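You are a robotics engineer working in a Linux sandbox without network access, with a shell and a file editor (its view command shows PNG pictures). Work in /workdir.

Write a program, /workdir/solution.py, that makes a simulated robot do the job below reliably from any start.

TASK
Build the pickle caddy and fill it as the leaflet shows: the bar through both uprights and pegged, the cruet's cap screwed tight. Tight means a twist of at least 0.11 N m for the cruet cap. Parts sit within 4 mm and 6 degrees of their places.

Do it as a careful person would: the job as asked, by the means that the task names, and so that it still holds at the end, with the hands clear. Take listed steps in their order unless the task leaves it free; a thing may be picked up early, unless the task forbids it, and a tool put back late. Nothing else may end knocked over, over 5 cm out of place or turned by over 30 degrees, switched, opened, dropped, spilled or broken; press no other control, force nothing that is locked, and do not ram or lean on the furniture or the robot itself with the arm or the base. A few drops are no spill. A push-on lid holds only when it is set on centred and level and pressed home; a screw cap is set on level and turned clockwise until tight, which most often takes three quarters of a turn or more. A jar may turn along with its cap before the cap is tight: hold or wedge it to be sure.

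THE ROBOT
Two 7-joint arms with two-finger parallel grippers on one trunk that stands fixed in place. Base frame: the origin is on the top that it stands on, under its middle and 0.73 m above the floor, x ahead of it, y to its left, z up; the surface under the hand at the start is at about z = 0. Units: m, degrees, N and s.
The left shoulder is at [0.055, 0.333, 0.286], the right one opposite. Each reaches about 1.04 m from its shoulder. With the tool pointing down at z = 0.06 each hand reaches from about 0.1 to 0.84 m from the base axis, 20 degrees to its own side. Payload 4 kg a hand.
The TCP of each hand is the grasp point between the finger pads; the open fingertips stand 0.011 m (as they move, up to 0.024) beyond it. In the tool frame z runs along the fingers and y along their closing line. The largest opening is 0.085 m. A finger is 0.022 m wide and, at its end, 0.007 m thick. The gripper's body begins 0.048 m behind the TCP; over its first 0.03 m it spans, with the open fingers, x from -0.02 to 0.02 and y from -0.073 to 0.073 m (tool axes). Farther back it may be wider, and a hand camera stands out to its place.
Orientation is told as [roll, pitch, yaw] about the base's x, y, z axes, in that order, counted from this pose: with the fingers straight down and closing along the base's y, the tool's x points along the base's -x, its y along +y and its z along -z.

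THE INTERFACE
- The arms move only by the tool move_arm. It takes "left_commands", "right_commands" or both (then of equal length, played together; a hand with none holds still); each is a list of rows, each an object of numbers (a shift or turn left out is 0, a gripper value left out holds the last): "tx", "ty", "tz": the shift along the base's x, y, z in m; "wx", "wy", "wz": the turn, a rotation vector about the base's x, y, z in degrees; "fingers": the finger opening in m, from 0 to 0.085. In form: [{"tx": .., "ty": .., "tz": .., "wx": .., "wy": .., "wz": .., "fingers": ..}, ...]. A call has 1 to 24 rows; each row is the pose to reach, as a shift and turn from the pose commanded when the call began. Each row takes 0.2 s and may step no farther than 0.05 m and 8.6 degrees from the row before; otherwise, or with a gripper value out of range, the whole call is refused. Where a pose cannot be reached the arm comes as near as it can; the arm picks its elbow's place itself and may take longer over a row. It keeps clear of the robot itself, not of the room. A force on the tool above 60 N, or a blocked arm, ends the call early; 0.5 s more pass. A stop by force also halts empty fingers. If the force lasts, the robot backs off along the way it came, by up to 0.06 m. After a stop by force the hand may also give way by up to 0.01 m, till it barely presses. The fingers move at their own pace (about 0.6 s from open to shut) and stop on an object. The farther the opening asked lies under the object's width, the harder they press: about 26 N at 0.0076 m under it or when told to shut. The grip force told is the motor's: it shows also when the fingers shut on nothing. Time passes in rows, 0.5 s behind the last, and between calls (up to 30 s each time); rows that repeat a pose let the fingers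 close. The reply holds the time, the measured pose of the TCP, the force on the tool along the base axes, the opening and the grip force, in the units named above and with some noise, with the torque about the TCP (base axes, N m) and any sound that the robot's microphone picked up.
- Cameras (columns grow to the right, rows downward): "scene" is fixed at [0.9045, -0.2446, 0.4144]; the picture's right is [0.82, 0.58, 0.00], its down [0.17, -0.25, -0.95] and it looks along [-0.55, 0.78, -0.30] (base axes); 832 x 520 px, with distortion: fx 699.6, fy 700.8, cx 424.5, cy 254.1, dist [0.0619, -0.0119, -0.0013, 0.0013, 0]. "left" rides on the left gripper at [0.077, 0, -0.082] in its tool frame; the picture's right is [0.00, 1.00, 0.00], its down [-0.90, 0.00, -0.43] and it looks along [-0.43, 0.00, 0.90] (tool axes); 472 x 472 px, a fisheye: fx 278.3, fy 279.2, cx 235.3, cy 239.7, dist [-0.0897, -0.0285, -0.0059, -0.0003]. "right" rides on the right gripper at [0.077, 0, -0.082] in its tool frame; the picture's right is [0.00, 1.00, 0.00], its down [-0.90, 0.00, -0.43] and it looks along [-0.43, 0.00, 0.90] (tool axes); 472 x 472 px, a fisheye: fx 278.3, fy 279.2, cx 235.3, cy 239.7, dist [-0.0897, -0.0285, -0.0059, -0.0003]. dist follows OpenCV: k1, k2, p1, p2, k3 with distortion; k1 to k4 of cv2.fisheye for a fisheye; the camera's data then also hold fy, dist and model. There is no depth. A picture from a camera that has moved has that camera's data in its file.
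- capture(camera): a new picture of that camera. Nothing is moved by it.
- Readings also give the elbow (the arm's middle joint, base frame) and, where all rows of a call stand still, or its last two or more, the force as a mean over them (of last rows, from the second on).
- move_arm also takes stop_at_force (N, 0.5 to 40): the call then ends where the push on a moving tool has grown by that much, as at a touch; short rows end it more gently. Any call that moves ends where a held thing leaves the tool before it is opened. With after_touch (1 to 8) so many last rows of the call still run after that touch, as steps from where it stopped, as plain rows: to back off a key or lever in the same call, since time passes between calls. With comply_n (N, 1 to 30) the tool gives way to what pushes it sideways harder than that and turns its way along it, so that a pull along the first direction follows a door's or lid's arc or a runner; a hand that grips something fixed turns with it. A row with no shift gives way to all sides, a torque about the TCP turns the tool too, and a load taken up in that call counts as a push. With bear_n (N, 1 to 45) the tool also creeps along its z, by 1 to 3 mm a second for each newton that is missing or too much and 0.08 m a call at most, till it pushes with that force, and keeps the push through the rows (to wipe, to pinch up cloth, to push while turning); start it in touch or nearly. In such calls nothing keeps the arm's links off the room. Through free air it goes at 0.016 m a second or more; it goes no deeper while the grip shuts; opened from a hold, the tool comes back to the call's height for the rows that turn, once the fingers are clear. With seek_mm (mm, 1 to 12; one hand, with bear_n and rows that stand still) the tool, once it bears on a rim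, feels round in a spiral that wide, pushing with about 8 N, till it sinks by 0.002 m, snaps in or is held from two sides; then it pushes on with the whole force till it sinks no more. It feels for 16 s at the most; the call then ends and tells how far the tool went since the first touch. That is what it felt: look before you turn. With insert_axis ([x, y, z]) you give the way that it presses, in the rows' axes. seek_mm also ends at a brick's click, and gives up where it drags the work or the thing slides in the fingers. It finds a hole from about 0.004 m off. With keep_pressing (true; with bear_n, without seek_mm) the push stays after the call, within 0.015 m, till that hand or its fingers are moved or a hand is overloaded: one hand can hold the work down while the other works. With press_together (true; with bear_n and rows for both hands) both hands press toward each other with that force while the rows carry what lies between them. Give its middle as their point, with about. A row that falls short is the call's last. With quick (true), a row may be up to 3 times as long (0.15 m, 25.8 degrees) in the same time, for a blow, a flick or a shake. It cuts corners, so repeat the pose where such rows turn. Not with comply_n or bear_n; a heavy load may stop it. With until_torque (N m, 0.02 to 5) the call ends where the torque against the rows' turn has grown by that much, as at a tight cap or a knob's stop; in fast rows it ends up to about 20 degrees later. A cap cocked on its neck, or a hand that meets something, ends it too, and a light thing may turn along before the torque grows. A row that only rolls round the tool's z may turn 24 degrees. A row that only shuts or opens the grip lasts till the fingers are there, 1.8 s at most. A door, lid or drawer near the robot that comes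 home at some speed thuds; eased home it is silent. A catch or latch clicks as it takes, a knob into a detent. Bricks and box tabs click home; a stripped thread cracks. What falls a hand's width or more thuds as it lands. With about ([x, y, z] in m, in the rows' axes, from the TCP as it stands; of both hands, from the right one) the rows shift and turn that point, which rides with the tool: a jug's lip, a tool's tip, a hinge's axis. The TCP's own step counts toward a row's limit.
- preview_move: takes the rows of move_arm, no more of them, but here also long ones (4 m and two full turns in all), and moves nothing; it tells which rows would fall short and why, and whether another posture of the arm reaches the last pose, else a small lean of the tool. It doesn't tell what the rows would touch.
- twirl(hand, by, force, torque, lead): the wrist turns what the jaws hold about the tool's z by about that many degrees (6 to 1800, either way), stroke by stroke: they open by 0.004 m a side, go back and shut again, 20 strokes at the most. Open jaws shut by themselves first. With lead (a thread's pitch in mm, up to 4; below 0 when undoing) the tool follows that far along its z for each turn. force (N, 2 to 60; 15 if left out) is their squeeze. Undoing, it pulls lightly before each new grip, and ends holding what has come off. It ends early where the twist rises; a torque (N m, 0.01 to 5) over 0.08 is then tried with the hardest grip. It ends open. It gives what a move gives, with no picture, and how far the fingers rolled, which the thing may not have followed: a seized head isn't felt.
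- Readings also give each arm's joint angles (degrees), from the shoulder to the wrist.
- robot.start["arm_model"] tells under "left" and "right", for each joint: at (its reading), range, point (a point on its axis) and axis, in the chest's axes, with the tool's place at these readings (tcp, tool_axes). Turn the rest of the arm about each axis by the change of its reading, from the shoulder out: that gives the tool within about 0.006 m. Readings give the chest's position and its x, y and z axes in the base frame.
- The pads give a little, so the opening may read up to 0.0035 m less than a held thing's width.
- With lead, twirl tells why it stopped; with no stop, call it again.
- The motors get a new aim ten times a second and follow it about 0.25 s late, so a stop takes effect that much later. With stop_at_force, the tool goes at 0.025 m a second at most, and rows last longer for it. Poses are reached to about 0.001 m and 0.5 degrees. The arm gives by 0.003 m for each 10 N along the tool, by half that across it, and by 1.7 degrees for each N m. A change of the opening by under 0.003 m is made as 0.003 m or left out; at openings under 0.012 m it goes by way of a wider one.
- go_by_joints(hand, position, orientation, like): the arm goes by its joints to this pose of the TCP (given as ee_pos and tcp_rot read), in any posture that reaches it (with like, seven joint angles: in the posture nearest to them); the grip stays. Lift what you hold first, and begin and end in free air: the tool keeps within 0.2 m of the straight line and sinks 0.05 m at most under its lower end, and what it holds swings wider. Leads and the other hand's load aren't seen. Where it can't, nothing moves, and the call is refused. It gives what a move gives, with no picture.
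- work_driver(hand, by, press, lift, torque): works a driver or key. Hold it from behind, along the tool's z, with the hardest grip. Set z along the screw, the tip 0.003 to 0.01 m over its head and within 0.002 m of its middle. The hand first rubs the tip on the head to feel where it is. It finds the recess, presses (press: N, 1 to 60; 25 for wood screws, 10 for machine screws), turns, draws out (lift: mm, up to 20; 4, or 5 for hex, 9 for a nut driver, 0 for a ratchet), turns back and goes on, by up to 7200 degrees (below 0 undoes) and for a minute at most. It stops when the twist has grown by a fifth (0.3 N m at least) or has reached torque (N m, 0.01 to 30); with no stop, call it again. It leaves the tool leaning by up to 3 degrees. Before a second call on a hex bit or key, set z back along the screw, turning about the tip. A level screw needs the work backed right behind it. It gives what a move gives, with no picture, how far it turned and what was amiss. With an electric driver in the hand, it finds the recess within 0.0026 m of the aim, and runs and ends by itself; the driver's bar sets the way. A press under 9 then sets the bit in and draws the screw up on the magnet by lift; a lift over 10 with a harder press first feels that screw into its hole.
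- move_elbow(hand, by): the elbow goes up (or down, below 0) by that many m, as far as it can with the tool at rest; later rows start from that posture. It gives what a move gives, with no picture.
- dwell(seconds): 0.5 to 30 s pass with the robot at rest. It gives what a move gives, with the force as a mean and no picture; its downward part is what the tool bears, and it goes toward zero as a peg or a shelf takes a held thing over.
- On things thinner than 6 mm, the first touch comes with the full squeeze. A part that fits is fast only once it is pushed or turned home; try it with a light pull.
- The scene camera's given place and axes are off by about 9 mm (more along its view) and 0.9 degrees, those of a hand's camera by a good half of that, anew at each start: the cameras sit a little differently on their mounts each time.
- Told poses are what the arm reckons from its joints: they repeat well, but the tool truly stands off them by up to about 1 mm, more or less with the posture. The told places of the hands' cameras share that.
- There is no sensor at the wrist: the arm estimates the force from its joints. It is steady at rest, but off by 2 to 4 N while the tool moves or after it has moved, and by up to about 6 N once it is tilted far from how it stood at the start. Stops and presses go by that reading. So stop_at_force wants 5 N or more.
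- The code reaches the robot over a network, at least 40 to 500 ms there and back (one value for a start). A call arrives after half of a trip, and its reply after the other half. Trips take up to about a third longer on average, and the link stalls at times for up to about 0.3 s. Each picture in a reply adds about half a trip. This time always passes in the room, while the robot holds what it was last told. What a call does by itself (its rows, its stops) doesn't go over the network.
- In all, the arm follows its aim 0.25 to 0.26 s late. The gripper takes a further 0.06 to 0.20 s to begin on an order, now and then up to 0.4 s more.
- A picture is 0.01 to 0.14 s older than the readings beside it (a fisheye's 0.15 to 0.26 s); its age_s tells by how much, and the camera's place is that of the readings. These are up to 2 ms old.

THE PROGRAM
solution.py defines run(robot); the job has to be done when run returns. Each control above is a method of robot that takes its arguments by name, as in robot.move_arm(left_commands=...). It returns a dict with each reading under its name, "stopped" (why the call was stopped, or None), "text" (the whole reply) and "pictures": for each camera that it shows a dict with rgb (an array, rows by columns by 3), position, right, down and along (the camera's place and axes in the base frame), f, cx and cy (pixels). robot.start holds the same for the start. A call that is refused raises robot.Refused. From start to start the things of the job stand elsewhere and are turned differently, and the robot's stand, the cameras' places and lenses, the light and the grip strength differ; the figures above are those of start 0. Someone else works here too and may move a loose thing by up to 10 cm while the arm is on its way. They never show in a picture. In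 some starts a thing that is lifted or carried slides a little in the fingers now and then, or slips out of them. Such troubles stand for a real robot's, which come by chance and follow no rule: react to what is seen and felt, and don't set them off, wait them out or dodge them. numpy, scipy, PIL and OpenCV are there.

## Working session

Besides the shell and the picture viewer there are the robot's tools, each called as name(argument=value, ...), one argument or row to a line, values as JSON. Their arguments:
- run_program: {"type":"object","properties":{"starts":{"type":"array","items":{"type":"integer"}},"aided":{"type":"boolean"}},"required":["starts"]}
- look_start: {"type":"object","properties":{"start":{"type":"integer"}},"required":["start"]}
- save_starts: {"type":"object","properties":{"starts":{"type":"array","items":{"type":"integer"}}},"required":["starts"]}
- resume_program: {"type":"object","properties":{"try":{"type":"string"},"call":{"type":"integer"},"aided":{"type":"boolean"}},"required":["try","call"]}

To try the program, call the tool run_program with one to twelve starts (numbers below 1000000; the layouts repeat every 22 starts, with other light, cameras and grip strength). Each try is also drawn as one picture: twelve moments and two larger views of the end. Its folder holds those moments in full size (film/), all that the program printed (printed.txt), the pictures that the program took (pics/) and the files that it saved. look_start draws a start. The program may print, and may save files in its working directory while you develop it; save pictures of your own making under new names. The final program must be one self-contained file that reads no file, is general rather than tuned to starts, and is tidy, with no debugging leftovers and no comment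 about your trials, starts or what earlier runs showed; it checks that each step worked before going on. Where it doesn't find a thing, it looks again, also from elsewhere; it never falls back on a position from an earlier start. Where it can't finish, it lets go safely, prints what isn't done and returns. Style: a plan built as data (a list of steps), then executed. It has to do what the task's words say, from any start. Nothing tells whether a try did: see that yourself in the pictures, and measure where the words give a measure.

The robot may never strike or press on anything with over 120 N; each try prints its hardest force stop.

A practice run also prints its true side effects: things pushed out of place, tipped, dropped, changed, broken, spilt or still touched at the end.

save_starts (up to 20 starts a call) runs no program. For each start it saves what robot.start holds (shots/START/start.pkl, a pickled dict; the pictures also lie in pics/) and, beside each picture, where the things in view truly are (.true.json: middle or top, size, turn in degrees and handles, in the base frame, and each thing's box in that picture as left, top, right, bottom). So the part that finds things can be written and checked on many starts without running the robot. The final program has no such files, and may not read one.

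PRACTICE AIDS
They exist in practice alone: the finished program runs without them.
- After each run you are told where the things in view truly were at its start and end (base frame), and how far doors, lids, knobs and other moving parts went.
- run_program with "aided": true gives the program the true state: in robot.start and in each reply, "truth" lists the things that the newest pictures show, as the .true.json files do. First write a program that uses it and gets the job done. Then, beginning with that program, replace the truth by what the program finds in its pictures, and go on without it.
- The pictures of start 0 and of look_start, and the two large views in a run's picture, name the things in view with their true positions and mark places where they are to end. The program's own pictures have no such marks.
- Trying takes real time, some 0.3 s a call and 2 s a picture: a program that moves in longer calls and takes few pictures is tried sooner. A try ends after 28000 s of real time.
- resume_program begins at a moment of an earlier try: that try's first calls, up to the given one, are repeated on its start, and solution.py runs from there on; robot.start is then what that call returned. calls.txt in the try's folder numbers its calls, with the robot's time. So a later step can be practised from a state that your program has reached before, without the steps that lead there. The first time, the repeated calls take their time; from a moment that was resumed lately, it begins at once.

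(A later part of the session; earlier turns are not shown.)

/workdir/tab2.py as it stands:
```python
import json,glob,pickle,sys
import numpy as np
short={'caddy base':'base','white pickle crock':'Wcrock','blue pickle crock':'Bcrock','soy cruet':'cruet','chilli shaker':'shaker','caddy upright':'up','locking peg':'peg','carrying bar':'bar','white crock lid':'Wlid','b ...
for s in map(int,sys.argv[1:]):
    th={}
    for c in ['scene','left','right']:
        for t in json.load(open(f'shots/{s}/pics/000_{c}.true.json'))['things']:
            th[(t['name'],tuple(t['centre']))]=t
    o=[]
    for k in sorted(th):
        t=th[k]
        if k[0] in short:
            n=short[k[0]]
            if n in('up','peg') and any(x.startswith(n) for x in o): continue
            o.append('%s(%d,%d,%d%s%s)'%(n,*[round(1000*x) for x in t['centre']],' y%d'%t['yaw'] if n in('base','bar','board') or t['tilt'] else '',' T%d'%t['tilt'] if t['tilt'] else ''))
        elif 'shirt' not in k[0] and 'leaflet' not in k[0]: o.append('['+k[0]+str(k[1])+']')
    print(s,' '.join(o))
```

```bash
cd /workdir && ls && cat build.sh && wc -l src/* dev/*.py
```

```text
build.sh
dev
pics
runs
shots
solution.py
src
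start0
tab.py
tab2.py
#!/bin/bash
# build.sh [extra files...]: src modules, then extras, into solution.py
cd /workdir; cat src/[0-9]*.py "$@" > solution.py
  259 src/10_geometry.py
   72 src/20_parts.py
  120 src/30_views.py
  116 src/35_fit.py
   17 dev/e1.py
   35 dev/e2.py
   12 dev/e3.py
   36 dev/load.py
   38 dev/mini.py
   18 dev/t1.py
   31 dev/t2.py
   24 dev/v.py
  778 total
```

```bash
cd /workdir && cat src/10_geometry.py src/20_parts.py
```

```text
"""Builds the pickle caddy with the left arm and fills it as its leaflet shows.

The parts are found by fitting their known shapes to pictures of the hand camera. The job is
the list PLAN at the end of this file; each step is planned, carried out and checked in turn.
Lengths are in metres and angles in radians, but for tables that say otherwise.
"""
import itertools
from dataclasses import dataclass, field

import cv2
import numpy as np
from scipy.spatial.transform import Rotation

MM = 0.001
DEG = np.pi / 180
X, Y, Z = np.eye(3)


class Trouble(Exception):
    """An attempt at a step did not work out."""


# ---------------------------------------------------------------- geometry

def norm(v):
    return np.linalg.norm(v, axis=-1)


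def unit(v):
    v = np.asarray(v, float)
    return v / np.maximum(norm(v)[..., None], 1e-12)


def turn(vector):
    return Rotation.from_rotvec(vector).as_matrix()


def turn_vector(rotation):
    return Rotation.from_matrix(rotation).as_rotvec()


def swing(a, b):
    """The smallest rotation that takes direction a to direction b."""
    axis = np.cross(a, b)
    if norm(axis) < 1e-9:
        axis = np.cross(a, X if abs(a[0]) < 0.9 else Y)
    return turn(unit(axis) * angle_between(a, b))


def angle_between(a, b):
    return np.arctan2(norm(np.cross(a, b)), np.dot(a, b))


def wrap(angle):
    return (angle + np.pi) % (2 * np.pi) - np.pi


def frame(position=(0, 0, 0), rotation=None):
    pose = np.eye(4)
    pose[:3, 3] = position
    if rotation is not None:
        pose[:3, :3] = rotation
    return pose


def inverse(pose):
    return frame(-pose[:3, 3] @ pose[:3, :3], pose[:3, :3].T)


def carry(pose, points):
    """Points given in the pose's axes, told in the outer axes."""
    return points @ pose[:3, :3].T + pose[:3, 3]


def local(pose, points):
    """Points given in the outer axes, told in the pose's axes."""
    return (points - pose[:3, 3]) @ pose[:3, :3]


def shifted(pose, shift):
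    return frame(pose[:3, 3] + shift, pose[:3, :3])


def turned(pose, rotation, about):
    return frame(about + rotation @ (pose[:3, 3] - about), rotation @ pose[:3, :3])


def heading(direction):
    return np.arctan2(direction[1], direction[0])


def level(angle):
    return np.array([np.cos(angle), np.sin(angle), 0.0])


def tilt_of(pose):
    return angle_between(pose[:3, 2], Z)


def spread(low, high, step):
    """Evenly spaced middles of the pieces into which low..high is cut."""
    count = max(1, int(np.ceil((high - low) / step)))
    return low + (np.arange(count) + 0.5) * (high - low) / count


# ---------------------------------------------------------------- solids

class Solid:
    """A shape with a bounding box (low, high), a signed distance, skin points and edges."""
    low = high = skin = None
    round = False

    @property
    def middle(self):
        return (self.low + self.high) / 2

    @property
    def radius(self):
        return norm(self.high - self.low) / 2

    def cuts(self, starts, directions, near, far, depth=0.15 * MM):
        """Which rays pass through the solid between the distances near and far."""
        slopes = np.where(np.abs(directions) < 1e-9, 1e-9, directions)
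        a, b = (self.low + depth - starts) / slopes, (self.high - depth - starts) / slopes
        enter = np.maximum(np.minimum(a, b).max(axis=1), near)
        leave = np.minimum(np.maximum(a, b).min(axis=1), far)
        hit = leave > enter
        if hit.any():
            steps = enter[hit, None] + (leave - enter)[hit, None] * spread(0, 1, 1 / 24)
            points = starts[hit, None] + steps[..., None] * directions[hit, None]
            hit[hit] = self.distance(points).min(axis=1) < -depth
        return hit


class Lathe(Solid):
    """A solid of revolution about z; its profile (radius, height in mm) runs from foot to top."""
    round = True
    CELL, BORDER = 0.25 * MM, 10 * MM

    def __init__(self, profile):
        self.profile = np.array(profile, float) * MM
        radius, height = self.profile.max(axis=0)
        self.low, self.high = np.array([-radius, -radius, 0]), np.array([radius, radius, height])
        runs = np.diff(self.profile, axis=0)
        self.normals = unit(np.c_[runs[:, 1], -runs[:, 0]])
        self.table = self._distance_table(radius, height)
        rings = [a + t * run for a, run in zip(self.profile, runs)
                 for t in np.r_[0, spread(0, 1, 5 * MM / norm(run))]]
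        self.skin = np.vstack([self._ring(r, z, 5 * MM)[0] for r, z in rings])

    def _distance_table(self, radius, height):
        r, z = np.meshgrid(np.arange(0, radius + self.BORDER, self.CELL),
                           np.arange(-self.BORDER, height + self.BORDER, self.CELL), indexing="ij")
        grid = np.stack([r, z], axis=-1)
        nearest, inside = np.full(r.shape, np.inf), np.zeros(r.shape, bool)
        for a, b in zip(self.profile, self.profile[1:]):
            t = np.clip((grid - a) @ (b - a) / ((b - a) @ (b - a)), 0, 1)
            nearest = np.minimum(nearest, norm(grid - a - t[..., None] * (b - a)))
            if a[1] != b[1]:
                crossing = a[0] + (z - a[1]) * (b[0] - a[0]) / (b[1] - a[1])
                inside ^= ((a[1] > z) != (b[1] > z)) & (r < crossing)
        return np.where(inside, -nearest, nearest)

    @staticmethod
    def _ring(r, z, step):
        angles = spread(0, 2 * np.pi, min(step / max(r, MM), 30 * DEG))
        outward = np.c_[np.cos(angles), np.sin(angles), 0 * angles]
        return r * outward + z * Z, outward

    def distance(self, points):
        r = np.hypot(points[..., 0], points[..., 1]) / self.CELL
        z = (points[..., 2] + self.BORDER) / self.CELL
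        i, j = np.minimum(r, self.table.shape[0] - 1), np.clip(z, 0, self.table.shape[1] - 1)
        beyond = np.hypot(r - i, z - j) * self.CELL
        near = self.table[np.rint(i).astype(int), np.rint(j).astype(int)]
        return np.where(beyond > 0, np.maximum(near + 0.7 * beyond, beyond + self.BORDER * 0.9), near)

    def edges(self, eye, step):
        """Points and tangents of the rims and outlines that face the eye."""
        points, tangents = [], []
        for (r, z), before, after in zip(self.profile[1:-1], self.normals, self.normals[1:]):
            if before[0] * after[1] - before[1] * after[0] <= 0:
                continue
            ring, outward = self._ring(r, z, step)
            sight = np.c_[np.sum((eye - ring) * outward, axis=1), eye[2] - ring[:, 2]]
            first, second = sight @ before > 0, sight @ after > 0
            keep = (first | second) if before @ after < 0.6 else (first != second)
            points.append(ring[keep])
            tangents.append(np.cross(Z, outward[keep]))
        for a, b, (out, up) in zip(self.profile, self.profile[1:], self.normals):
            grazing = (a[0] - up * (eye[2] - a[1]) / max(out, 1e-6)) / max(norm(eye[:2]), 1e-6)
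            if out < 0.1 or abs(grazing) >= 1:
                continue
            along = a + spread(0, 1, step / norm(b - a))[:, None] * (b - a)
            for side in (-1, 1):
                outward = level(heading(eye) + side * np.arccos(grazing))
                points.append(along[:, :1] * outward + along[:, 1:] * Z)
                tangents.append(np.tile(unit((b - a)[0] * outward + (b - a)[1] * Z), (len(along), 1)))
        return np.vstack(points), np.vstack(tangents)


def box_distance(points, low, high):
    gap = np.maximum(low - points, points - high)
    return np.sqrt(np.square(np.maximum(gap, 0)).sum(axis=-1)) + np.minimum(gap.max(axis=-1), 0)


class Blocks(Solid):
    """Boxes (x0, x1, y0, y1, z0, z1) less box holes and upright bores (x, y, r, floor), in mm."""

    def __init__(self, boxes, holes=(), bores=(), outlined=True):
        self.boxes = [np.reshape(b, (3, 2)).T * MM for b in boxes]
        self.holes = [np.reshape(b, (3, 2)).T * MM for b in holes]
        self.bores = np.reshape(bores, (-1, 4)) * MM
        self.low = np.min([b[0] for b in self.boxes], axis=0)
        self.high = np.max([b[1] for b in self.boxes], axis=0)
        if outlined:
            self.lines = self._outer_edges()
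            self.skin = self._skin()

    def distance(self, points):
        d = np.min([box_distance(points, *b) for b in self.boxes], axis=0)
        for hole in self.holes:
            d = np.maximum(d, -box_distance(points, *hole))
        for x, y, r, floor in self.bores:
            wall = r - np.hypot(points[..., 0] - x, points[..., 1] - y)
            d = np.maximum(d, np.minimum(wall, points[..., 2] - floor))
        return d

    def _outer_edges(self):
        points, tangents = [], []
        holes = [np.clip(hole, self.low, self.high) for hole in self.holes]
        for box, axis, i, j in itertools.product(self.boxes + holes, range(3), (0, 1), (0, 1)):
            u, v = (axis + 1) % 3, (axis + 2) % 3
            line = np.zeros((len(spread(*box[:, axis], MM)), 3))
            line[:, axis], line[:, u], line[:, v] = spread(*box[:, axis], MM), box[i, u], box[j, v]
            filled = sum(self.distance(line + 0.2 * MM * (a * np.eye(3)[u] + b * np.eye(3)[v])) < 0
                         for a in (-1, 1) for b in (-1, 1))
            points.append(line[filled == 1])
            tangents.append(np.tile(np.eye(3)[axis], (len(points[-1]), 1)))
        for x, y, r, _ in self.bores:
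            ring, outward = Lathe._ring(r, self.high[2], MM)
            points.append(ring + (x, y, 0))
            tangents.append(np.cross(Z, outward))
        return np.vstack(points), np.vstack(tangents)

    def _skin(self):
        step = max(4 * MM, self.radius / 14)
        points = [self.lines[0][::int(step / MM)]]
        for box, axis, side in itertools.product(self.boxes, range(3), (0, 1)):
            ticks = [box[side:side + 1, k] if k == axis else spread(*box[:, k], step) for k in range(3)]
            face = np.array(list(itertools.product(*ticks)))
            points.append(face[np.abs(self.distance(face)) < 1e-6])
        return np.vstack(points)

    def edges(self, eye, step):
        every = max(1, int(round(step / MM)))
        return self.lines[0][every // 2::every], self.lines[1][every // 2::every]


# ---------------------------------------------------------------- the parts (sizes in mm)

BOARD_TOP = 12 * MM
WELLS = {"cruet": (-36, 35, 23.6, 8), "shaker": (36, 35, 17.6, 8),
         "white crock": (-36, -35, 28.6, 8), "blue crock": (36, -35, 28.6, 8)}
SLOT_X, PEG_X, WINDOW_Z = 88, 100, 126

BASE = Blocks([(-105, 105, -75, 75, 0, 24)],
              [(x - 5.4, x + 5.4, -18.4, 18.4, 5, 30) for x in (-SLOT_X, SLOT_X)], list(WELLS.values()))
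UPRIGHT = Blocks([(-5, 5, -28, 28, 18, 146), (-5, 5, -18, 18, 0, 18)],
                 [(-9, 9, -9, 9, WINDOW_Z - 9, WINDOW_Z + 9)])
PEG = Blocks([(-3.5, 3.5, -12, 12, 22, 52), (-3.5, 3.5, -3.5, 3.5, 0, 22)])
BAR = Blocks([(-125, 125, -8, 8, -8, 8)], [(x - 4.1, x + 4.1, -4.1, 4.1, -12, 12) for x in (-PEG_X, PEG_X)])
CROCK = Lathe([(0, 0), (28, 0), (28, 52), (24.5, 52), (24.5, 30), (0, 30)])
LID = Lathe([(0, 0), (24, 0), (24, 5), (28, 5), (28, 8), (7.5, 13), (7.5, 26), (0, 26)])
CRUET = Lathe([(0, 0), (23, 0), (23, 51), (14, 62), (11, 62), (11, 74), (0, 74)])
CAP = Lathe([(0, 10), (12, 10), (12, 0), (16, 0), (16, 14), (12, 19), (4, 21), (3, 28), (0, 28)])
SHAKER = Lathe([(0, 0), (17, 0), (17, 77), (15, 80), (0, 80)])
BOARD = Blocks([(-150, 150, -360, 360, 0, 12)])
UPRIGHT_RACK = Blocks([(-11, 11, -24, 24, 0, 16)], [(-5.6, 5.6, -18.6, 18.6, -1, 30)])
PEG_RACK = Blocks([(-11, 11, -11, 11, 0, 18)], [(-4.2, 4.2, -4.2, 4.2, -1, 30)])


@dataclass(eq=False)
class Thing:
    """Something in the room, with the pose at which it is believed to be."""
    name: str
    solid: Solid
    paint: str = None
    pose: np.ndarray = None

    @property
    def centre(self):
        return carry(self.pose, self.solid.middle)

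    def distance(self, points):
        return self.solid.distance(local(self.pose, points))

    def at(self, pose):
        return Thing(self.name, self.solid, self.paint, pose)


PARTS = {"base": (BASE, "wood"), "upright 1": (UPRIGHT, "wood"), "upright 2": (UPRIGHT, "wood"),
         "bar": (BAR, "teak"), "shaker": (SHAKER, "yellow"), "cruet": (CRUET, "brown"),
         "blue crock": (CROCK, "blue"), "blue lid": (LID, "blue"),
         "white crock": (CROCK, "cream"), "white lid": (LID, "white"),
         "peg 1": (PEG, "red"), "peg 2": (PEG, "red"), "cap": (CAP, "red")}


# ---------------------------------------------------------------- the hand (tool axes, mm)

def fingertip(opening):
    """How far the fingertips stand beyond the TCP."""
    return np.sqrt((57 * MM) ** 2 - (opening / 2 - 4.9 * MM) ** 2) - 32.3 * MM


def hand_boxes(opening):
    """The hand as boxes: first the two pads and the two fingers, then links, body and cameras."""
    half, tip = opening / 2 / MM, fingertip(opening) / MM
    knuckle_y, knuckle_z = np.interp(half, (0, 25, 42.5), (63, 69, 69)), np.interp(half, (0, 42.5), (-63, -92))
    one_side = [(-11, 11, half, half + 7, tip - 38, tip), (-11, 11, half + 7, half + 13, tip - 38, tip - 5),
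                (-15, 15, half + 1, half + 20, tip - 45, tip - 36), (-15, 15, half + 1, half + 33, tip - 54, tip - 42)]
    for t in (0.17, 0.5, 0.83):
        z = tip - 50 + t * (knuckle_z - tip + 50)
        outer = half + 33 + min(1, t + 0.17) * (knuckle_y - half - 33)
        inner = max(0, half + 1 - (t + 0.17) * half * 1.1)
        one_side.append((-19, 19, inner, max(outer, half + 33), z - 9, z + 9))
    both = [b for x0, x1, y0, y1, z0, z1 in one_side for b in ((x0, x1, y0, y1, z0, z1), (x0, x1, -y1, -y0, z0, z1))]
    return both + [(-17, 17, -30, 30, -100, -48), (-36, 36, -38, 38, -165, -98), (-56, -30, -20, 20, -122, -82),
                   (62, 98, -14, 14, -118, -82), (35, 76, -46, 46, -168, -130), (-44, 44, -44, 44, -330, -165)]
```

```bash
cd /workdir && cat src/30_views.py src/35_fit.py; cat dev/load.py dev/v.py dev/mini.py
```

```text
# ---------------------------------------------------------------- pictures

def ramp(value, zero, one):
    return np.clip((value - zero) / (one - zero), 0, 1)


def band(value, a, b, c, d):
    return ramp(value, a, b) * ramp(value, d, c)


PAINTS = {
    "red": lambda hue, sat, light: band(hue, -22, -12, 9, 14) * ramp(sat, 0.35, 0.55) * ramp(light, 0.12, 0.25),
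    "brown": lambda hue, sat, light: band(hue, 2, 9, 28, 36) * ramp(sat, 0.2, 0.36) * band(light, 0.04, 0.1, 0.75, 0.95),
    "teak": lambda hue, sat, light: band(hue, 8, 14, 30, 35) * ramp(sat, 0.28, 0.42) * ramp(light, 0.15, 0.3),
    "wood": lambda hue, sat, light: band(hue, 24, 31, 62, 72) * band(sat, 0.1, 0.2, 0.74, 0.86) * ramp(light, 0.2, 0.35),
    "yellow": lambda hue, sat, light: band(hue, 28, 36, 60, 70) * ramp(sat, 0.58, 0.72) * ramp(light, 0.15, 0.3),
    "blue": lambda hue, sat, light: band(hue, -165, -152, -122, -108) * ramp(sat, 0.25, 0.42) * ramp(light, 0.05, 0.12),
    "cream": lambda hue, sat, light: band(hue, 10, 28, 65, 90) * band(sat, 0.03, 0.07, 0.26, 0.34) * ramp(light, 0.3, 0.5),
    "white": lambda hue, sat, light: ramp(sat, 0.18, 0.11) * ramp(light, 0.85, 1.2),
    "black": lambda hue, sat, light: ramp(sat, 0.45, 0.3) * ramp(light, 0.75, 0.55),
}


GAMMA = 1.0


class Mount:
    """How the hand camera truly sits, against where it is told to sit."""

    def __init__(self):
        self.offset = np.eye(4)


class View:
    """One picture of the hand camera."""

    def __init__(self, picture, tool, opening, mount):
        axes = Rotation.from_matrix(np.array([picture["right"], picture["down"], picture["along"]]).T)
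        self.told, self.mount, self.tool = frame(picture["position"], axes.as_matrix()), mount, tool
        self.focal = np.array([picture["f"], picture["fy"]])
        self.middle = np.array([picture["cx"], picture["cy"]])
        self.lens = np.r_[1, picture["dist"]]
        boxes = hand_boxes(opening)
        self.hand = [Thing("hand", Blocks(part, outlined=False), pose=tool)
                     for part in (boxes[0:4:2], boxes[1:4:2], boxes[4:14:2], boxes[5:14:2], boxes[14:15])]
        self.rgb = np.asarray(picture["rgb"], np.uint8)
        smooth = cv2.GaussianBlur(self.rgb.astype(np.float32), (0, 0), 0.7)
        smooth = smooth / self._table_colour(smooth)
        hue, sat, light = cv2.split(cv2.cvtColor(smooth, cv2.COLOR_RGB2HSV))
        self.tones = (hue + 180) % 360 - 180, sat, light
        red, green, blue = cv2.split(smooth ** GAMMA)
        self.shades = cv2.merge([(red + green + blue) / 3, 0.8 * (red - green), 0.6 * (green - blue)])
        self._paints = {}

    @staticmethod
    def _table_colour(image):
        pixels = image[:image.shape[0] * 2 // 3:3, ::3].reshape(-1, 3)
        top = pixels.max(axis=1)
        grey = pixels[(top - pixels.min(axis=1) < 0.2 * top) & (top > 110) & (top < 250)]
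        if len(grey) < 100:
            return np.full(3, 200, np.float32)
        cast = np.median(grey / grey.mean(axis=1, keepdims=True), axis=0)
        return (cast * max(160, np.percentile(grey.mean(axis=1), 65))).astype(np.float32)

    @property
    def pose(self):
        return self.told @ self.mount.offset

    @property
    def eye(self):
        return self.pose[:3, 3]

    def paint(self, name):
        """For each pixel, how well its colour suits that paint."""
        if name not in self._paints:
            self._paints[name] = PAINTS[name](*self.tones).astype(np.float32)
        return self._paints[name]

    def _bend(self, angle):
        return angle * np.polynomial.polynomial.polyval(angle * angle, self.lens)

    def lens_pixels(self, seen):
        off_axis = np.maximum(np.hypot(seen[..., 0], seen[..., 1]), 1e-9)
        angle = np.arctan2(off_axis, seen[..., 2])
        bent = self._bend(np.minimum(angle, 1.15)) + np.maximum(angle - 1.15, 0)
        return seen[..., :2] * (bent / off_axis)[..., None] * self.focal + self.middle

    def pixels(self, points):
        return self.lens_pixels(local(self.pose, points))

    def rays(self, pixels):
        flat = (np.asarray(pixels, float) - self.middle) / self.focal
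        angles = np.linspace(0, 1.15, 200)
        angle = np.interp(norm(flat), self._bend(angles), angles)[..., None]
        return np.concatenate([unit(flat) * np.sin(angle), np.cos(angle)], axis=-1) @ self.pose[:3, :3].T

    def on_level(self, pixels, height):
        rays = self.rays(pixels)
        return self.eye + rays * ((height - self.eye[2]) / np.minimum(rays[..., 2:], -0.05))

    def shows(self, pixels):
        size = np.array(self.rgb.shape[1::-1])
        return np.all((pixels > 4) & (pixels < size - 5), axis=-1) & (norm((pixels - self.middle) / self.focal) < 0.88)

    def hidden(self, points, things, margin=0.0):
        """Which points lie behind one of the things, or within the margin of doing so."""
        result = np.zeros(len(points), bool)
        for thing in things:
            starts, eye = local(thing.pose, points), local(thing.pose, self.eye)
            result |= thing.solid.cuts(starts, unit(eye - starts), MM + 2 * margin, norm(eye - starts), 0.15 * MM - margin)
        return result


def sample(image, pixels):
    """The image's values at an array of pixel positions."""
    flat = np.asarray(pixels, np.float32).reshape(-1, pixels.shape[-2], 2)
    values = cv2.remap(image, flat, None, cv2.INTER_LINEAR, borderMode=cv2.BORDER_REPLICATE)
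    return values.reshape(pixels.shape[:-1] + image.shape[2:])


# ---------------------------------------------------------------- fitting shapes to pictures

class Outline:
    """The edges of a thing that one view should show."""

    def __init__(self, view, thing, others=()):
        self.view, self.thing = view, thing
        eye = local(thing.pose, view.eye)
        pixel = norm(eye - thing.solid.middle) / view.focal[0]
        points, tangents = thing.solid.edges(eye, max(MM, 2 * pixel, thing.solid.radius / 70))
        for things, margin in (([], 0), ([thing], 0), (view.hand, 1.2 * MM), (others, 0.5 * MM + pixel)):
            placed = carry(thing.pose, points)
            keep = ~view.hidden(placed, things, margin) if things else view.shows(view.pixels(placed))
            points, tangents = points[keep], tangents[keep]
        sight = unit(points - eye)
        across = np.cross(tangents, sight)
        keep = norm(across) > 0.25
        self.points, sight, across = points[keep], sight[keep], unit(across[keep])
        ahead, behind = (thing.solid.cuts(self.points + side * 1.5 * pixel * across, sight, -1, 1) for side in (1, -1))
        self.rim = ahead != behind
        self.outward = np.where((ahead & ~behind)[:, None], -across, across)

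    def __len__(self):
        return len(self.points)

    def search(self, reach):
        """Looks for each point's edge within so many pixels; keeps its place and how clear it is."""
        view, pose = self.view, self.thing.pose
        pixels = view.pixels(carry(pose, self.points))
        self.normals = unit(view.pixels(carry(pose, self.points + MM * self.outward)) - pixels)
        steps = np.arange(-reach - 3, reach + 3.1, 0.5)
        lines = pixels[:, None] + steps[:, None] * self.normals[:, None]
        beside = self.normals[:, None, ::-1] * (0.8, -0.8)
        shades = (sample(view.shades, lines + beside) + sample(view.shades, lines - beside)) / 2
        slope = norm(shades[:, 2:] - shades[:, :-2])
        strength = slope[:, 5:-5]
        peaks = (strength >= slope[:, 4:-6]) & (strength > slope[:, 6:-4])
        paint = sample(view.paint(self.thing.paint), lines)
        within, beyond = (paint[:, :-12] + paint[:, 2:-10]) / 2, (paint[:, 12:] + paint[:, 10:-2]) / 2
        suits = np.where(self.rim[:, None], within * (1 - 0.55 * beyond), 0.7 * np.maximum(within, beyond))
        clear = peaks * strength ** 2 / (strength ** 2 + 0.025 ** 2) * (0.2 + 0.8 * suits)
        favour = (0.6 + 0.4 * strength / (strength + 0.1)) * np.exp(-0.7 * (steps[6:-6] / reach) ** 2)
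        rows, best = np.arange(len(self)), np.argmax(clear * favour, axis=1)
        a, b, c = (slope[rows, best + 5 + k] for k in (-1, 0, 1))
        self.offsets = steps[best + 6] + 0.25 * np.clip((c - a) / np.maximum(2 * b - a - c, 1e-9), -2, 2)
        self.found = pixels + self.offsets[:, None] * self.normals
        self.clear = clear[rows, best]

    def equations(self, spread_px):
        """Weighted misses, and how they change with the thing's pose and with the camera's mount."""
        view, camera = self.view, self.view.pose
        placed = carry(self.thing.pose, self.points)
        seen = local(camera, placed)
        pixels = view.lens_pixels(seen)
        slopes = np.stack([np.sum((view.lens_pixels(seen + 1e-5 * axis) - pixels) * self.normals, axis=1) / 1e-5
                           for axis in (X, Y, Z)], axis=1)
        misses = np.sum((self.found - pixels) * self.normals, axis=1)
        weights = np.sqrt(self.clear / (1 + (misses / spread_px) ** 2) ** 2)
        outer = slopes @ camera[:3, :3].T
        by_thing = np.c_[outer, np.cross(placed - self.thing.centre, outer)]
        by_mount = -np.c_[slopes, np.cross(seen, slopes)]
        return weights * misses, weights[:, None] * by_thing, weights[:, None] * by_mount


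@dataclass
class Belief:
    """How far a thing may lie from a pose: shifts in mm and turns in degrees along the axes."""
    pose: np.ndarray
    shifts: tuple = (20, 20, 20)
    turns: tuple = (30, 30, 30)
    axes: np.ndarray = field(default_factory=lambda: np.eye(3))

    def equations(self, thing):
        gaps = np.r_[carry(self.pose, thing.solid.middle) - thing.centre,
                     turn_vector(self.pose[:3, :3] @ thing.pose[:3, :3].T)]
        rows = np.kron(np.eye(2), self.axes.T) / np.r_[np.multiply(self.shifts, MM), np.multiply(self.turns, DEG)][:, None]
        return rows @ gaps, rows


def fit(thing, views, belief=None, others=(), reaches=(6, 4, 2.5, 2), mount=None):
    """Moves the thing (and the mount, if given) till its edges lie on those in the views."""
    belief = belief or Belief(thing.pose)
    for number, reach in enumerate(reaches):
        if number == 0 or reaches[number - 1] > 2.6:
            outlines = [o for o in (Outline(view, thing, others) for view in views) if len(o) > 3]
        for outline in outlines:
            outline.search(reach)
        for _ in range(2):
            gaps, rows = belief.equations(thing)
            misses, slopes = [gaps], [np.c_[rows, np.zeros((6, 6))]]
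            for outline in outlines:
                miss, by_thing, by_mount = outline.equations(0.45 * reach)
                misses.append(miss)
                slopes.append(np.c_[by_thing, by_mount])
            if mount is not None:
                leeway = np.repeat([5 * MM, DEG], 3)
                misses.append(-np.r_[mount.offset[:3, 3], turn_vector(mount.offset[:3, :3])] / leeway)
                slopes.append(np.c_[np.zeros((6, 6)), np.diag(1 / leeway)])
            step = np.linalg.lstsq(np.vstack(slopes)[:, :6 if mount is None else 12], np.concatenate(misses), rcond=None)[0]
            thing.pose = shifted(turned(thing.pose, turn(step[3:6]), thing.centre), step[:3])
            if mount is not None:
                mount.offset = mount.offset @ frame(step[6:9], turn(step[9:]))
    return agreement(outlines)


def agreement(outlines):
    """The share of the outlines' points that lie on a fitting edge; inner edges count less."""
    met, total = 0.0, 8.0
    for outline in outlines:
        outline.search(2)
        weights = np.where(outline.rim, 1.0, 0.35)
        met += np.sum(weights * np.minimum(outline.clear / 0.55, 1) * np.exp(-(outline.offsets / 1.1) ** 2))
        total += weights.sum()
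    return met / total


import glob,pickle,sys,json,time,os
sys.path.insert(0,'/workdir/dev')
from v import sheet,grid
exec(''.join(open(f).read() for f in sorted(glob.glob('/workdir/src/[0-9]*.py'))))
def tool_of(r,side='left'):
    return frame(r[side+'_ee_pos'],Rotation.from_euler('xyz',r[side+'_tcp_rot'],degrees=True).as_matrix()@np.diag([-1.,1,-1]))
TN={'caddy base':'base','white pickle crock':'white crock','blue pickle crock':'blue crock','soy cruet':'cruet','chilli shaker':'shaker','caddy upright':'upright','locking peg':'peg','carrying bar':'bar','white crock lid':'white lid','blue crock lid':'blue lid','cruet cap':'cap','pickle caddy leaflet':'leaflet','black board':'board'}
def truths(lists):
    T={}
    for L in lists:
        for t in L or []:
            if t['name'] in TN: T[(TN[t['name']],round(t['centre'][1],1) if TN[t['name']] in('upright','peg') else 0)]=t
    out={}
    for (n,_),t in sorted(T.items()):
        if n in('upright','peg'): n=n+(' 2' if n+' 1' in out else ' 1')
        out[n]=t
    return out
def true_thing(n,t):
    s,p=PARTS[n]; R=turn(Z*t['yaw']*DEG)
    return Thing(n,s,p,frame(np.array(t['centre'])-R@s.middle,R))
def survey_data(s):
    d=pickle.load(open(glob.glob(f'/workdir/runs/007_start{s}/log.pkl')[0],'rb')); m=Mount()
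    V=[View(l['pic'],tool_of(l['read']),l['read']['left_opening'],m) for l in d['log']]
    return V,m,truths([d['start']['truth']]+[l['truth'] for l in d['log']])
SURV=[1,2,3,4,6,7,9,10,11,12,13,17]
def draw(v,things,box=None,scale=4,others=True,focus=None):
    im=cv2.resize(v.rgb,None,fx=scale,fy=scale,interpolation=cv2.INTER_CUBIC)
    for t in things:
        o=Outline(v,t,[x for x in things if x is not t] if others else [])
        if len(o):
            for p,r in zip(v.pixels(carry(t.pose,o.points)),o.rim): cv2.circle(im,tuple(np.rint((p+0.5)*scale-0.5).astype(int)),1,(0,255,0) if r else (0,255,255),-1)
    if box:
        c=v.pixels(things[0].centre if focus is None else focus)*scale; h=box*scale//2
        im=cv2.copyMakeBorder(im,2*h,2*h,2*h,2*h,0); c=np.clip(c,-h,472*scale+h).astype(int)+2*h
        im=im[c[1]-h:c[1]+h,c[0]-h:c[0]+h]
    return im
import pickle,cv2,numpy as np
def sheet(ims,path,cols=4,labels=None):
    ims=[np.ascontiguousarray(i) for i in ims]
    if labels:
        for i,l in zip(ims,labels): cv2.putText(i,str(l),(4,16),0,0.55,(255,0,255),1,cv2.LINE_AA)
    while len(ims)%cols: ims.append(np.zeros_like(ims[0]))
    cv2.imwrite(path,np.vstack([np.hstack(ims[i:i+cols]) for i in range(0,len(ims),cols)])[...,::-1])
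def ortho(p,origin,u,v,su,sv,res):
    a,b=np.meshgrid(np.arange(su[0],su[1],res),np.arange(sv[0],sv[1],res))
    P=np.array(origin)+a[...,None]*np.array(u)+b[...,None]*np.array(v)
    uv=proj(p,P.reshape(-1,3)).reshape(*a.shape,2).astype(np.float32)
    return cv2.remap(p['rgb'],uv[...,0],uv[...,1],cv2.INTER_CUBIC)
def proj(p,P):
    R=np.array([p['right'],p['down'],p['along']]); q=(P-p['position'])@R.T
    r=np.hypot(q[:,0],q[:,1])+1e-12; t=np.arctan2(r,q[:,2]); k=p['dist']; t2=t*t
    d=t*(1+t2*(k[0]+t2*(k[1]+t2*(k[2]+t2*k[3]))))/r
    return np.c_[p['f']*q[:,0]*d+p['cx'],p['fy']*q[:,1]*d+p['cy']]
def grid(im,su,sv,res,step=0.01,col=(0,255,255)):
    im=im.copy(); o=im.copy()
    for k in range(int(np.ceil(su[0]/step)),int(su[1]/step)+1):
        x=int(round((k*step-su[0])/res)); cv2.line(o,(x,0),(x,im.shape[0]),col,1); cv2.putText(im,'%d'%round(k*step*1000),(x+1,im.shape[0]-3),0,0.35,(255,0,255),1)
    for k in range(int(np.ceil(sv[0]/step)),int(sv[1]/step)+1):
        y=int(round((k*step-sv[0])/res)); cv2.line(o,(0,y),(im.shape[1],y),col,1); cv2.putText(im,'%d'%round(k*step*1000),(1,y-1),0,0.35,(255,0,255),1)
    return cv2.addWeighted(im,0.75,o,0.25,0)
import numpy as np, pickle, time
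from scipy.spatial.transform import Rotation as Ro
R0=np.diag([-1.,1,-1])
def rot(rpy): return Ro.from_euler('xyz',rpy,degrees=True).as_matrix()@R0
class H:
    def __init__(s,robot,side,log):
        s.robot=robot; s.side=side; s.r=robot.start; s.sync(); s.log=log
    def sync(s):
        s.p=np.array(s.r[s.side+'_ee_pos']); s.R=rot(s.r[s.side+'_tcp_rot'])
    def go(s,p=None,rpy=None,f=None,hold=0,step=0.045,R=None,**kw):
        p=s.p if p is None else np.array(p,float)
        if R is None: R=s.R if rpy is None else rot(rpy)
        d=p-s.p; w=Ro.from_matrix(R@s.R.T).as_rotvec(degrees=True)
        n=int(max(1,np.ceil(np.linalg.norm(d)/step),np.ceil(np.linalg.norm(w)/8)))
        if n+hold>24:
            s.go(s.p+d/2,R=Ro.from_rotvec(w/2,degrees=True).as_matrix()@s.R,f=f,step=step,**kw)
            return s.go(p,R=R,f=f,hold=hold,step=step,**kw)
        rows=[dict(tx=d[0]*k/n,ty=d[1]*k/n,tz=d[2]*k/n,wx=w[0]*k/n,wy=w[1]*k/n,wz=w[2]*k/n) for k in list(range(1,n+1))+[n]*hold]
        if f is not None:
            for r in rows: r['fingers']=f
        s.r=r=s.robot.move_arm(**{s.side+'_commands':rows},**kw)
        s.p,s.R=p,R
        e=np.array(r[s.side+'_ee_pos'])-p
        print(s.side,'t',r['t'],np.round(p,4),'err',np.round(e*1000,1),r[s.side+'_tcp_rot'],'F',r[s.side+'_wrist_force'],'op',r[s.side+'_opening'],r[s.side+'_grip_force'],r[s.side+'_joint angles'],r['stopped'])
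        extra=[l for l in r['text'].split('\n') if not l.startswith(('left_','right_','t:','chest','left joints','right joints'))]
        if extra: print('   ',extra)
        if r['stopped'] or np.linalg.norm(e)>0.004: s.sync()
        return r
    def cap(s,tag,c=None):
        c=c or s.side
        r=s.robot.capture(camera=c)
        s.log.append(dict(tag=tag,cam=c,pic=r['pictures'][c],truth=r.get('truth'),read=s.r))
        return r
def truth(robot):
    T={}
    for t in robot.start['truth']: T.setdefault(t['name'],[]).append(t)
    for k in T: T[k].sort(key=lambda t:t['centre'][1])
    return T
```

View /workdir/start0/pics/000_scene.png

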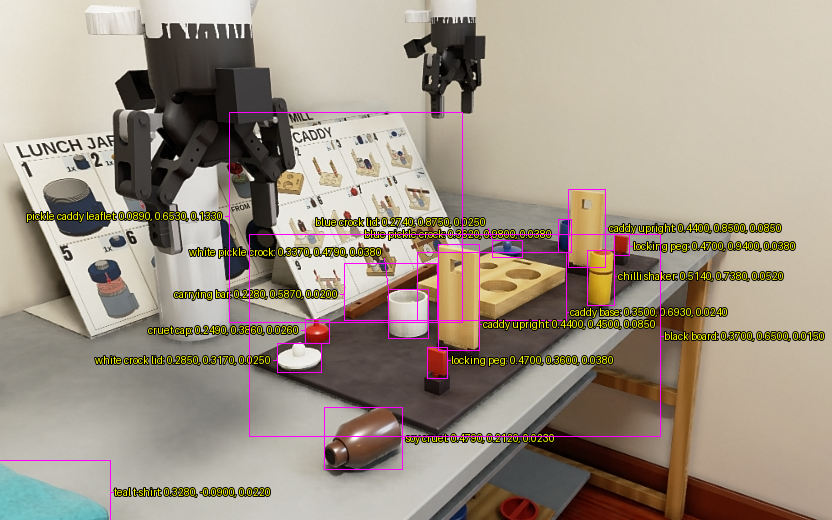

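```bash
cd /workdir && python3 tab2.py 0 1 10 12 | head -120; cat dev/t2.py; cat dev/e2.py
```

```text
0 board(370,650,15 y90) Blid(274,875,25) Bcrock(362,980,38) base(350,693,24 y86) up(440,450,85) bar(228,587,20 y95) shaker(514,738,52) cap(249,386,26) peg(470,360,38) leaf(89,653,133) cruet(479,212,23 y-10 T90) Wlid(285,317,25) Wcrock(337,479,38)
1 Blid(232,976,25) Bcrock(309,855,38) base(361,687,24 y80) up(405,901,85) bar(225,700,20 y90) shaker(224,1123,17 y-2 T90) cap(207,512,26) peg(434,991,38) leaf(59,643,133) cruet(316,275,23 y179 T90) Wlid(430,332,22 y49 T28) Wcrock(312,487,38)
10 board(371,643,15 y91) Blid(178,914,13) Bcrock(535,678,34 y76 T23) base(391,643,24 y91) up(436,844,85) bar(261,640,20 y91) shaker(396,1072,17 y-1 T90) cap(253,460,26) peg(464,935,38) leaf(95,650,133) cruet(453,298,49) Wlid(293,356,25) Wcrock(538,443,35 y120 T26)
12 board(359,651,15 y90) Blid(201,926,23 y174 T32) Bcrock(302,821,38) base(452,703,24 y-104) up(428,851,85) bar(249,650,20 y90) shaker(215,999,52) cap(153,344,12 y-27 T133) peg(458,941,38) cruet(483,213,23 y1 T90) Wlid(324,356,25) Wcrock(348,510,38)
exec(open('/workdir/dev/load.py').read())
for GAMMA in (0.6,1.0,1.6,2.2):
  out=[]
  for s in SURV[:8]:
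    V,m,T=survey_data(s)
    b=true_thing('base',T['base']); p0=b.pose.copy()
    oth=[true_thing(n,t) for n,t in T.items() if n in PARTS and t['tilt']==0 and n!='base']
    t0=time.time()
    sc=fit(b,V[8:]+[V[1],V[5]],Belief(p0,(20,20,0.01),(0.01,0.01,10)),oth,(14,10,7,5,3,2,2),m)
    O=[Outline(v,b,oth) for v in V[8:]]; r=[]
    for o in O:
        o.search(2); P=o.points*1000; top=P[:,2]>23.9
        outer=top&((abs(P[:,0])>104.9)|(abs(P[:,1])>74.9))&o.rim
        dirs=o.outward@np.diag([1,1,0]); mmpp=norm(carry(b.pose,o.points)-o.view.eye)/278*1000
        row=[np.median((o.offsets*mmpp)[outer])]
        for x,y,rr,_ in WELLS.values():
            k=top&(abs(np.hypot(P[:,0]-x,P[:,1]-y)-rr)<0.1)&(o.clear>0.2); rad=unit(P[k,:2]-(x,y)); e=(o.offsets*mmpp)[k]*np.sign(np.sum(dirs[k,:2]*rad,1))
            row+=list(np.linalg.lstsq(np.c_[rad,np.ones(k.sum())],e,rcond=None)[0])
        for sx in (-1,1):
            for ax,c in ((0,sx*SLOT_X),(1,0)):
                e=[]
                for sg in(-1,1):
                    k=top&(abs(P[:,0]-sx*SLOT_X)<5.5)&(abs(P[:,1])<18.5)&(abs(P[:,ax]-c-sg*(5.4,18.4)[ax])<0.01)&(o.clear>0.2)
                    e.append(np.median((o.offsets*mmpp*np.sign(dirs[:,ax]))[k]) if k.any() else np.nan)
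                row+=[(e[0]+e[1])/2,(e[1]-e[0])/2]
        row.append(np.sqrt(np.mean(o.offsets[top&(o.clear>0.3)]**2)))
        r.append(row)
    out.append(np.nanmean(r,0))
    if GAMMA==1.0: print(s,'%.2f'%sc,np.round(m.offset[:3,3]*1000,1),np.round(turn_vector(m.offset[:3,:3])/DEG,2),np.round((b.pose-p0)[:3,3]*1000,1),round(turn_vector(b.pose[:3,:3]@p0[:3,:3].T)[2]/DEG,2),'%.1fs'%(time.time()-t0))
  np.set_printoptions(suppress=True,linewidth=200)
  print(GAMMA,np.round(np.mean(out,0),2))
def run(robot):
    log=[]; L=H(robot,'left',log); Rr=H(robot,'right',log); T=truth(robot)
    Rr.go([0.45,0.05,0.30],[0,0,-90])
    Rr.go([0.45,0.10,0.20],R=Ro.from_euler('x',90,degrees=True).as_matrix()@rot([0,0,-90]),hold=2)
    # gripper from the side
    L.go([0.45,0.5,0.30],[0,0,-90])
    L.go([0.45,0.27,0.22],[0,0,-90],hold=2)
    for f in (0.085,0.05,0.02,0.0):
        L.go(f=f,hold=4); L.cap('grip%g'%f,'right'); L.cap('grip%g'%f,'left')
    for yaw in (-135,-180,-270):
        L.go(rpy=[0,0,yaw+45],f=0.04)
        L.go(rpy=[0,0,yaw],f=0.04,hold=2); L.cap('gripyaw','right')
    L.go([0.45,0.35,0.3],[0,0,-180])
    for name,i,z,yaw,op,w,show in [('caddy upright',0,0.150,-180,0.03,0.0,0.33),('locking peg',0,0.072,-180,0.03,0,0.31),('cruet cap',0,0.041,-180,0.05,0.026,0.30),
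         ('blue crock lid',0,0.052,-180,0.035,0.0,0.30),('soy cruet',0,0.066,-180,0.07,0.038,0.29),('chilli shaker',0,0.088,-180,0.055,0.026,0.32),('white pickle crock',0,0.064,-90,0.075,0.048,0.30)]:
        c=T[name][i]['centre']
        L.go([c[0],c[1],0.3],[0,0,yaw],f=op)
        L.go([c[0],c[1],z+0.08],hold=2); L.cap(name+' pre')
        L.go([c[0],c[1],z],hold=1)
        L.go(f=w,hold=4)
        L.go([c[0],c[1],z+0.04],step=0.01)
        L.go([c[0],c[1],0.33],hold=1); L.cap(name+' held')
        y=0.155 if 'upright' in name else 0.13
        L.go([0.45,0.25,0.33],[0,0,-180])
        L.go([0.45,y,show+0.02 if 'upright' in name else show],[0,0,-180],hold=2); L.cap(name+' side','right')
        L.go(rpy=[0,0,-90],hold=2); L.cap(name+' side2','right')
        if name in('cruet cap','blue crock lid'):
            L.go([0.45,y,show+0.09],hold=2); L.cap(name+' below','right')
        L.go([0.45,0.25,0.34])
        L.go([c[0],c[1],0.33],[0,0,yaw])
        L.go([c[0],c[1],z+0.04],hold=1)
        L.go([c[0],c[1],z+0.0005],step=0.01,stop_at_force=8)
        L.go(f=op,hold=3)
        L.go([c[0],c[1],0.3])
        pickle.dump(log,open('log.pkl','wb'))
```

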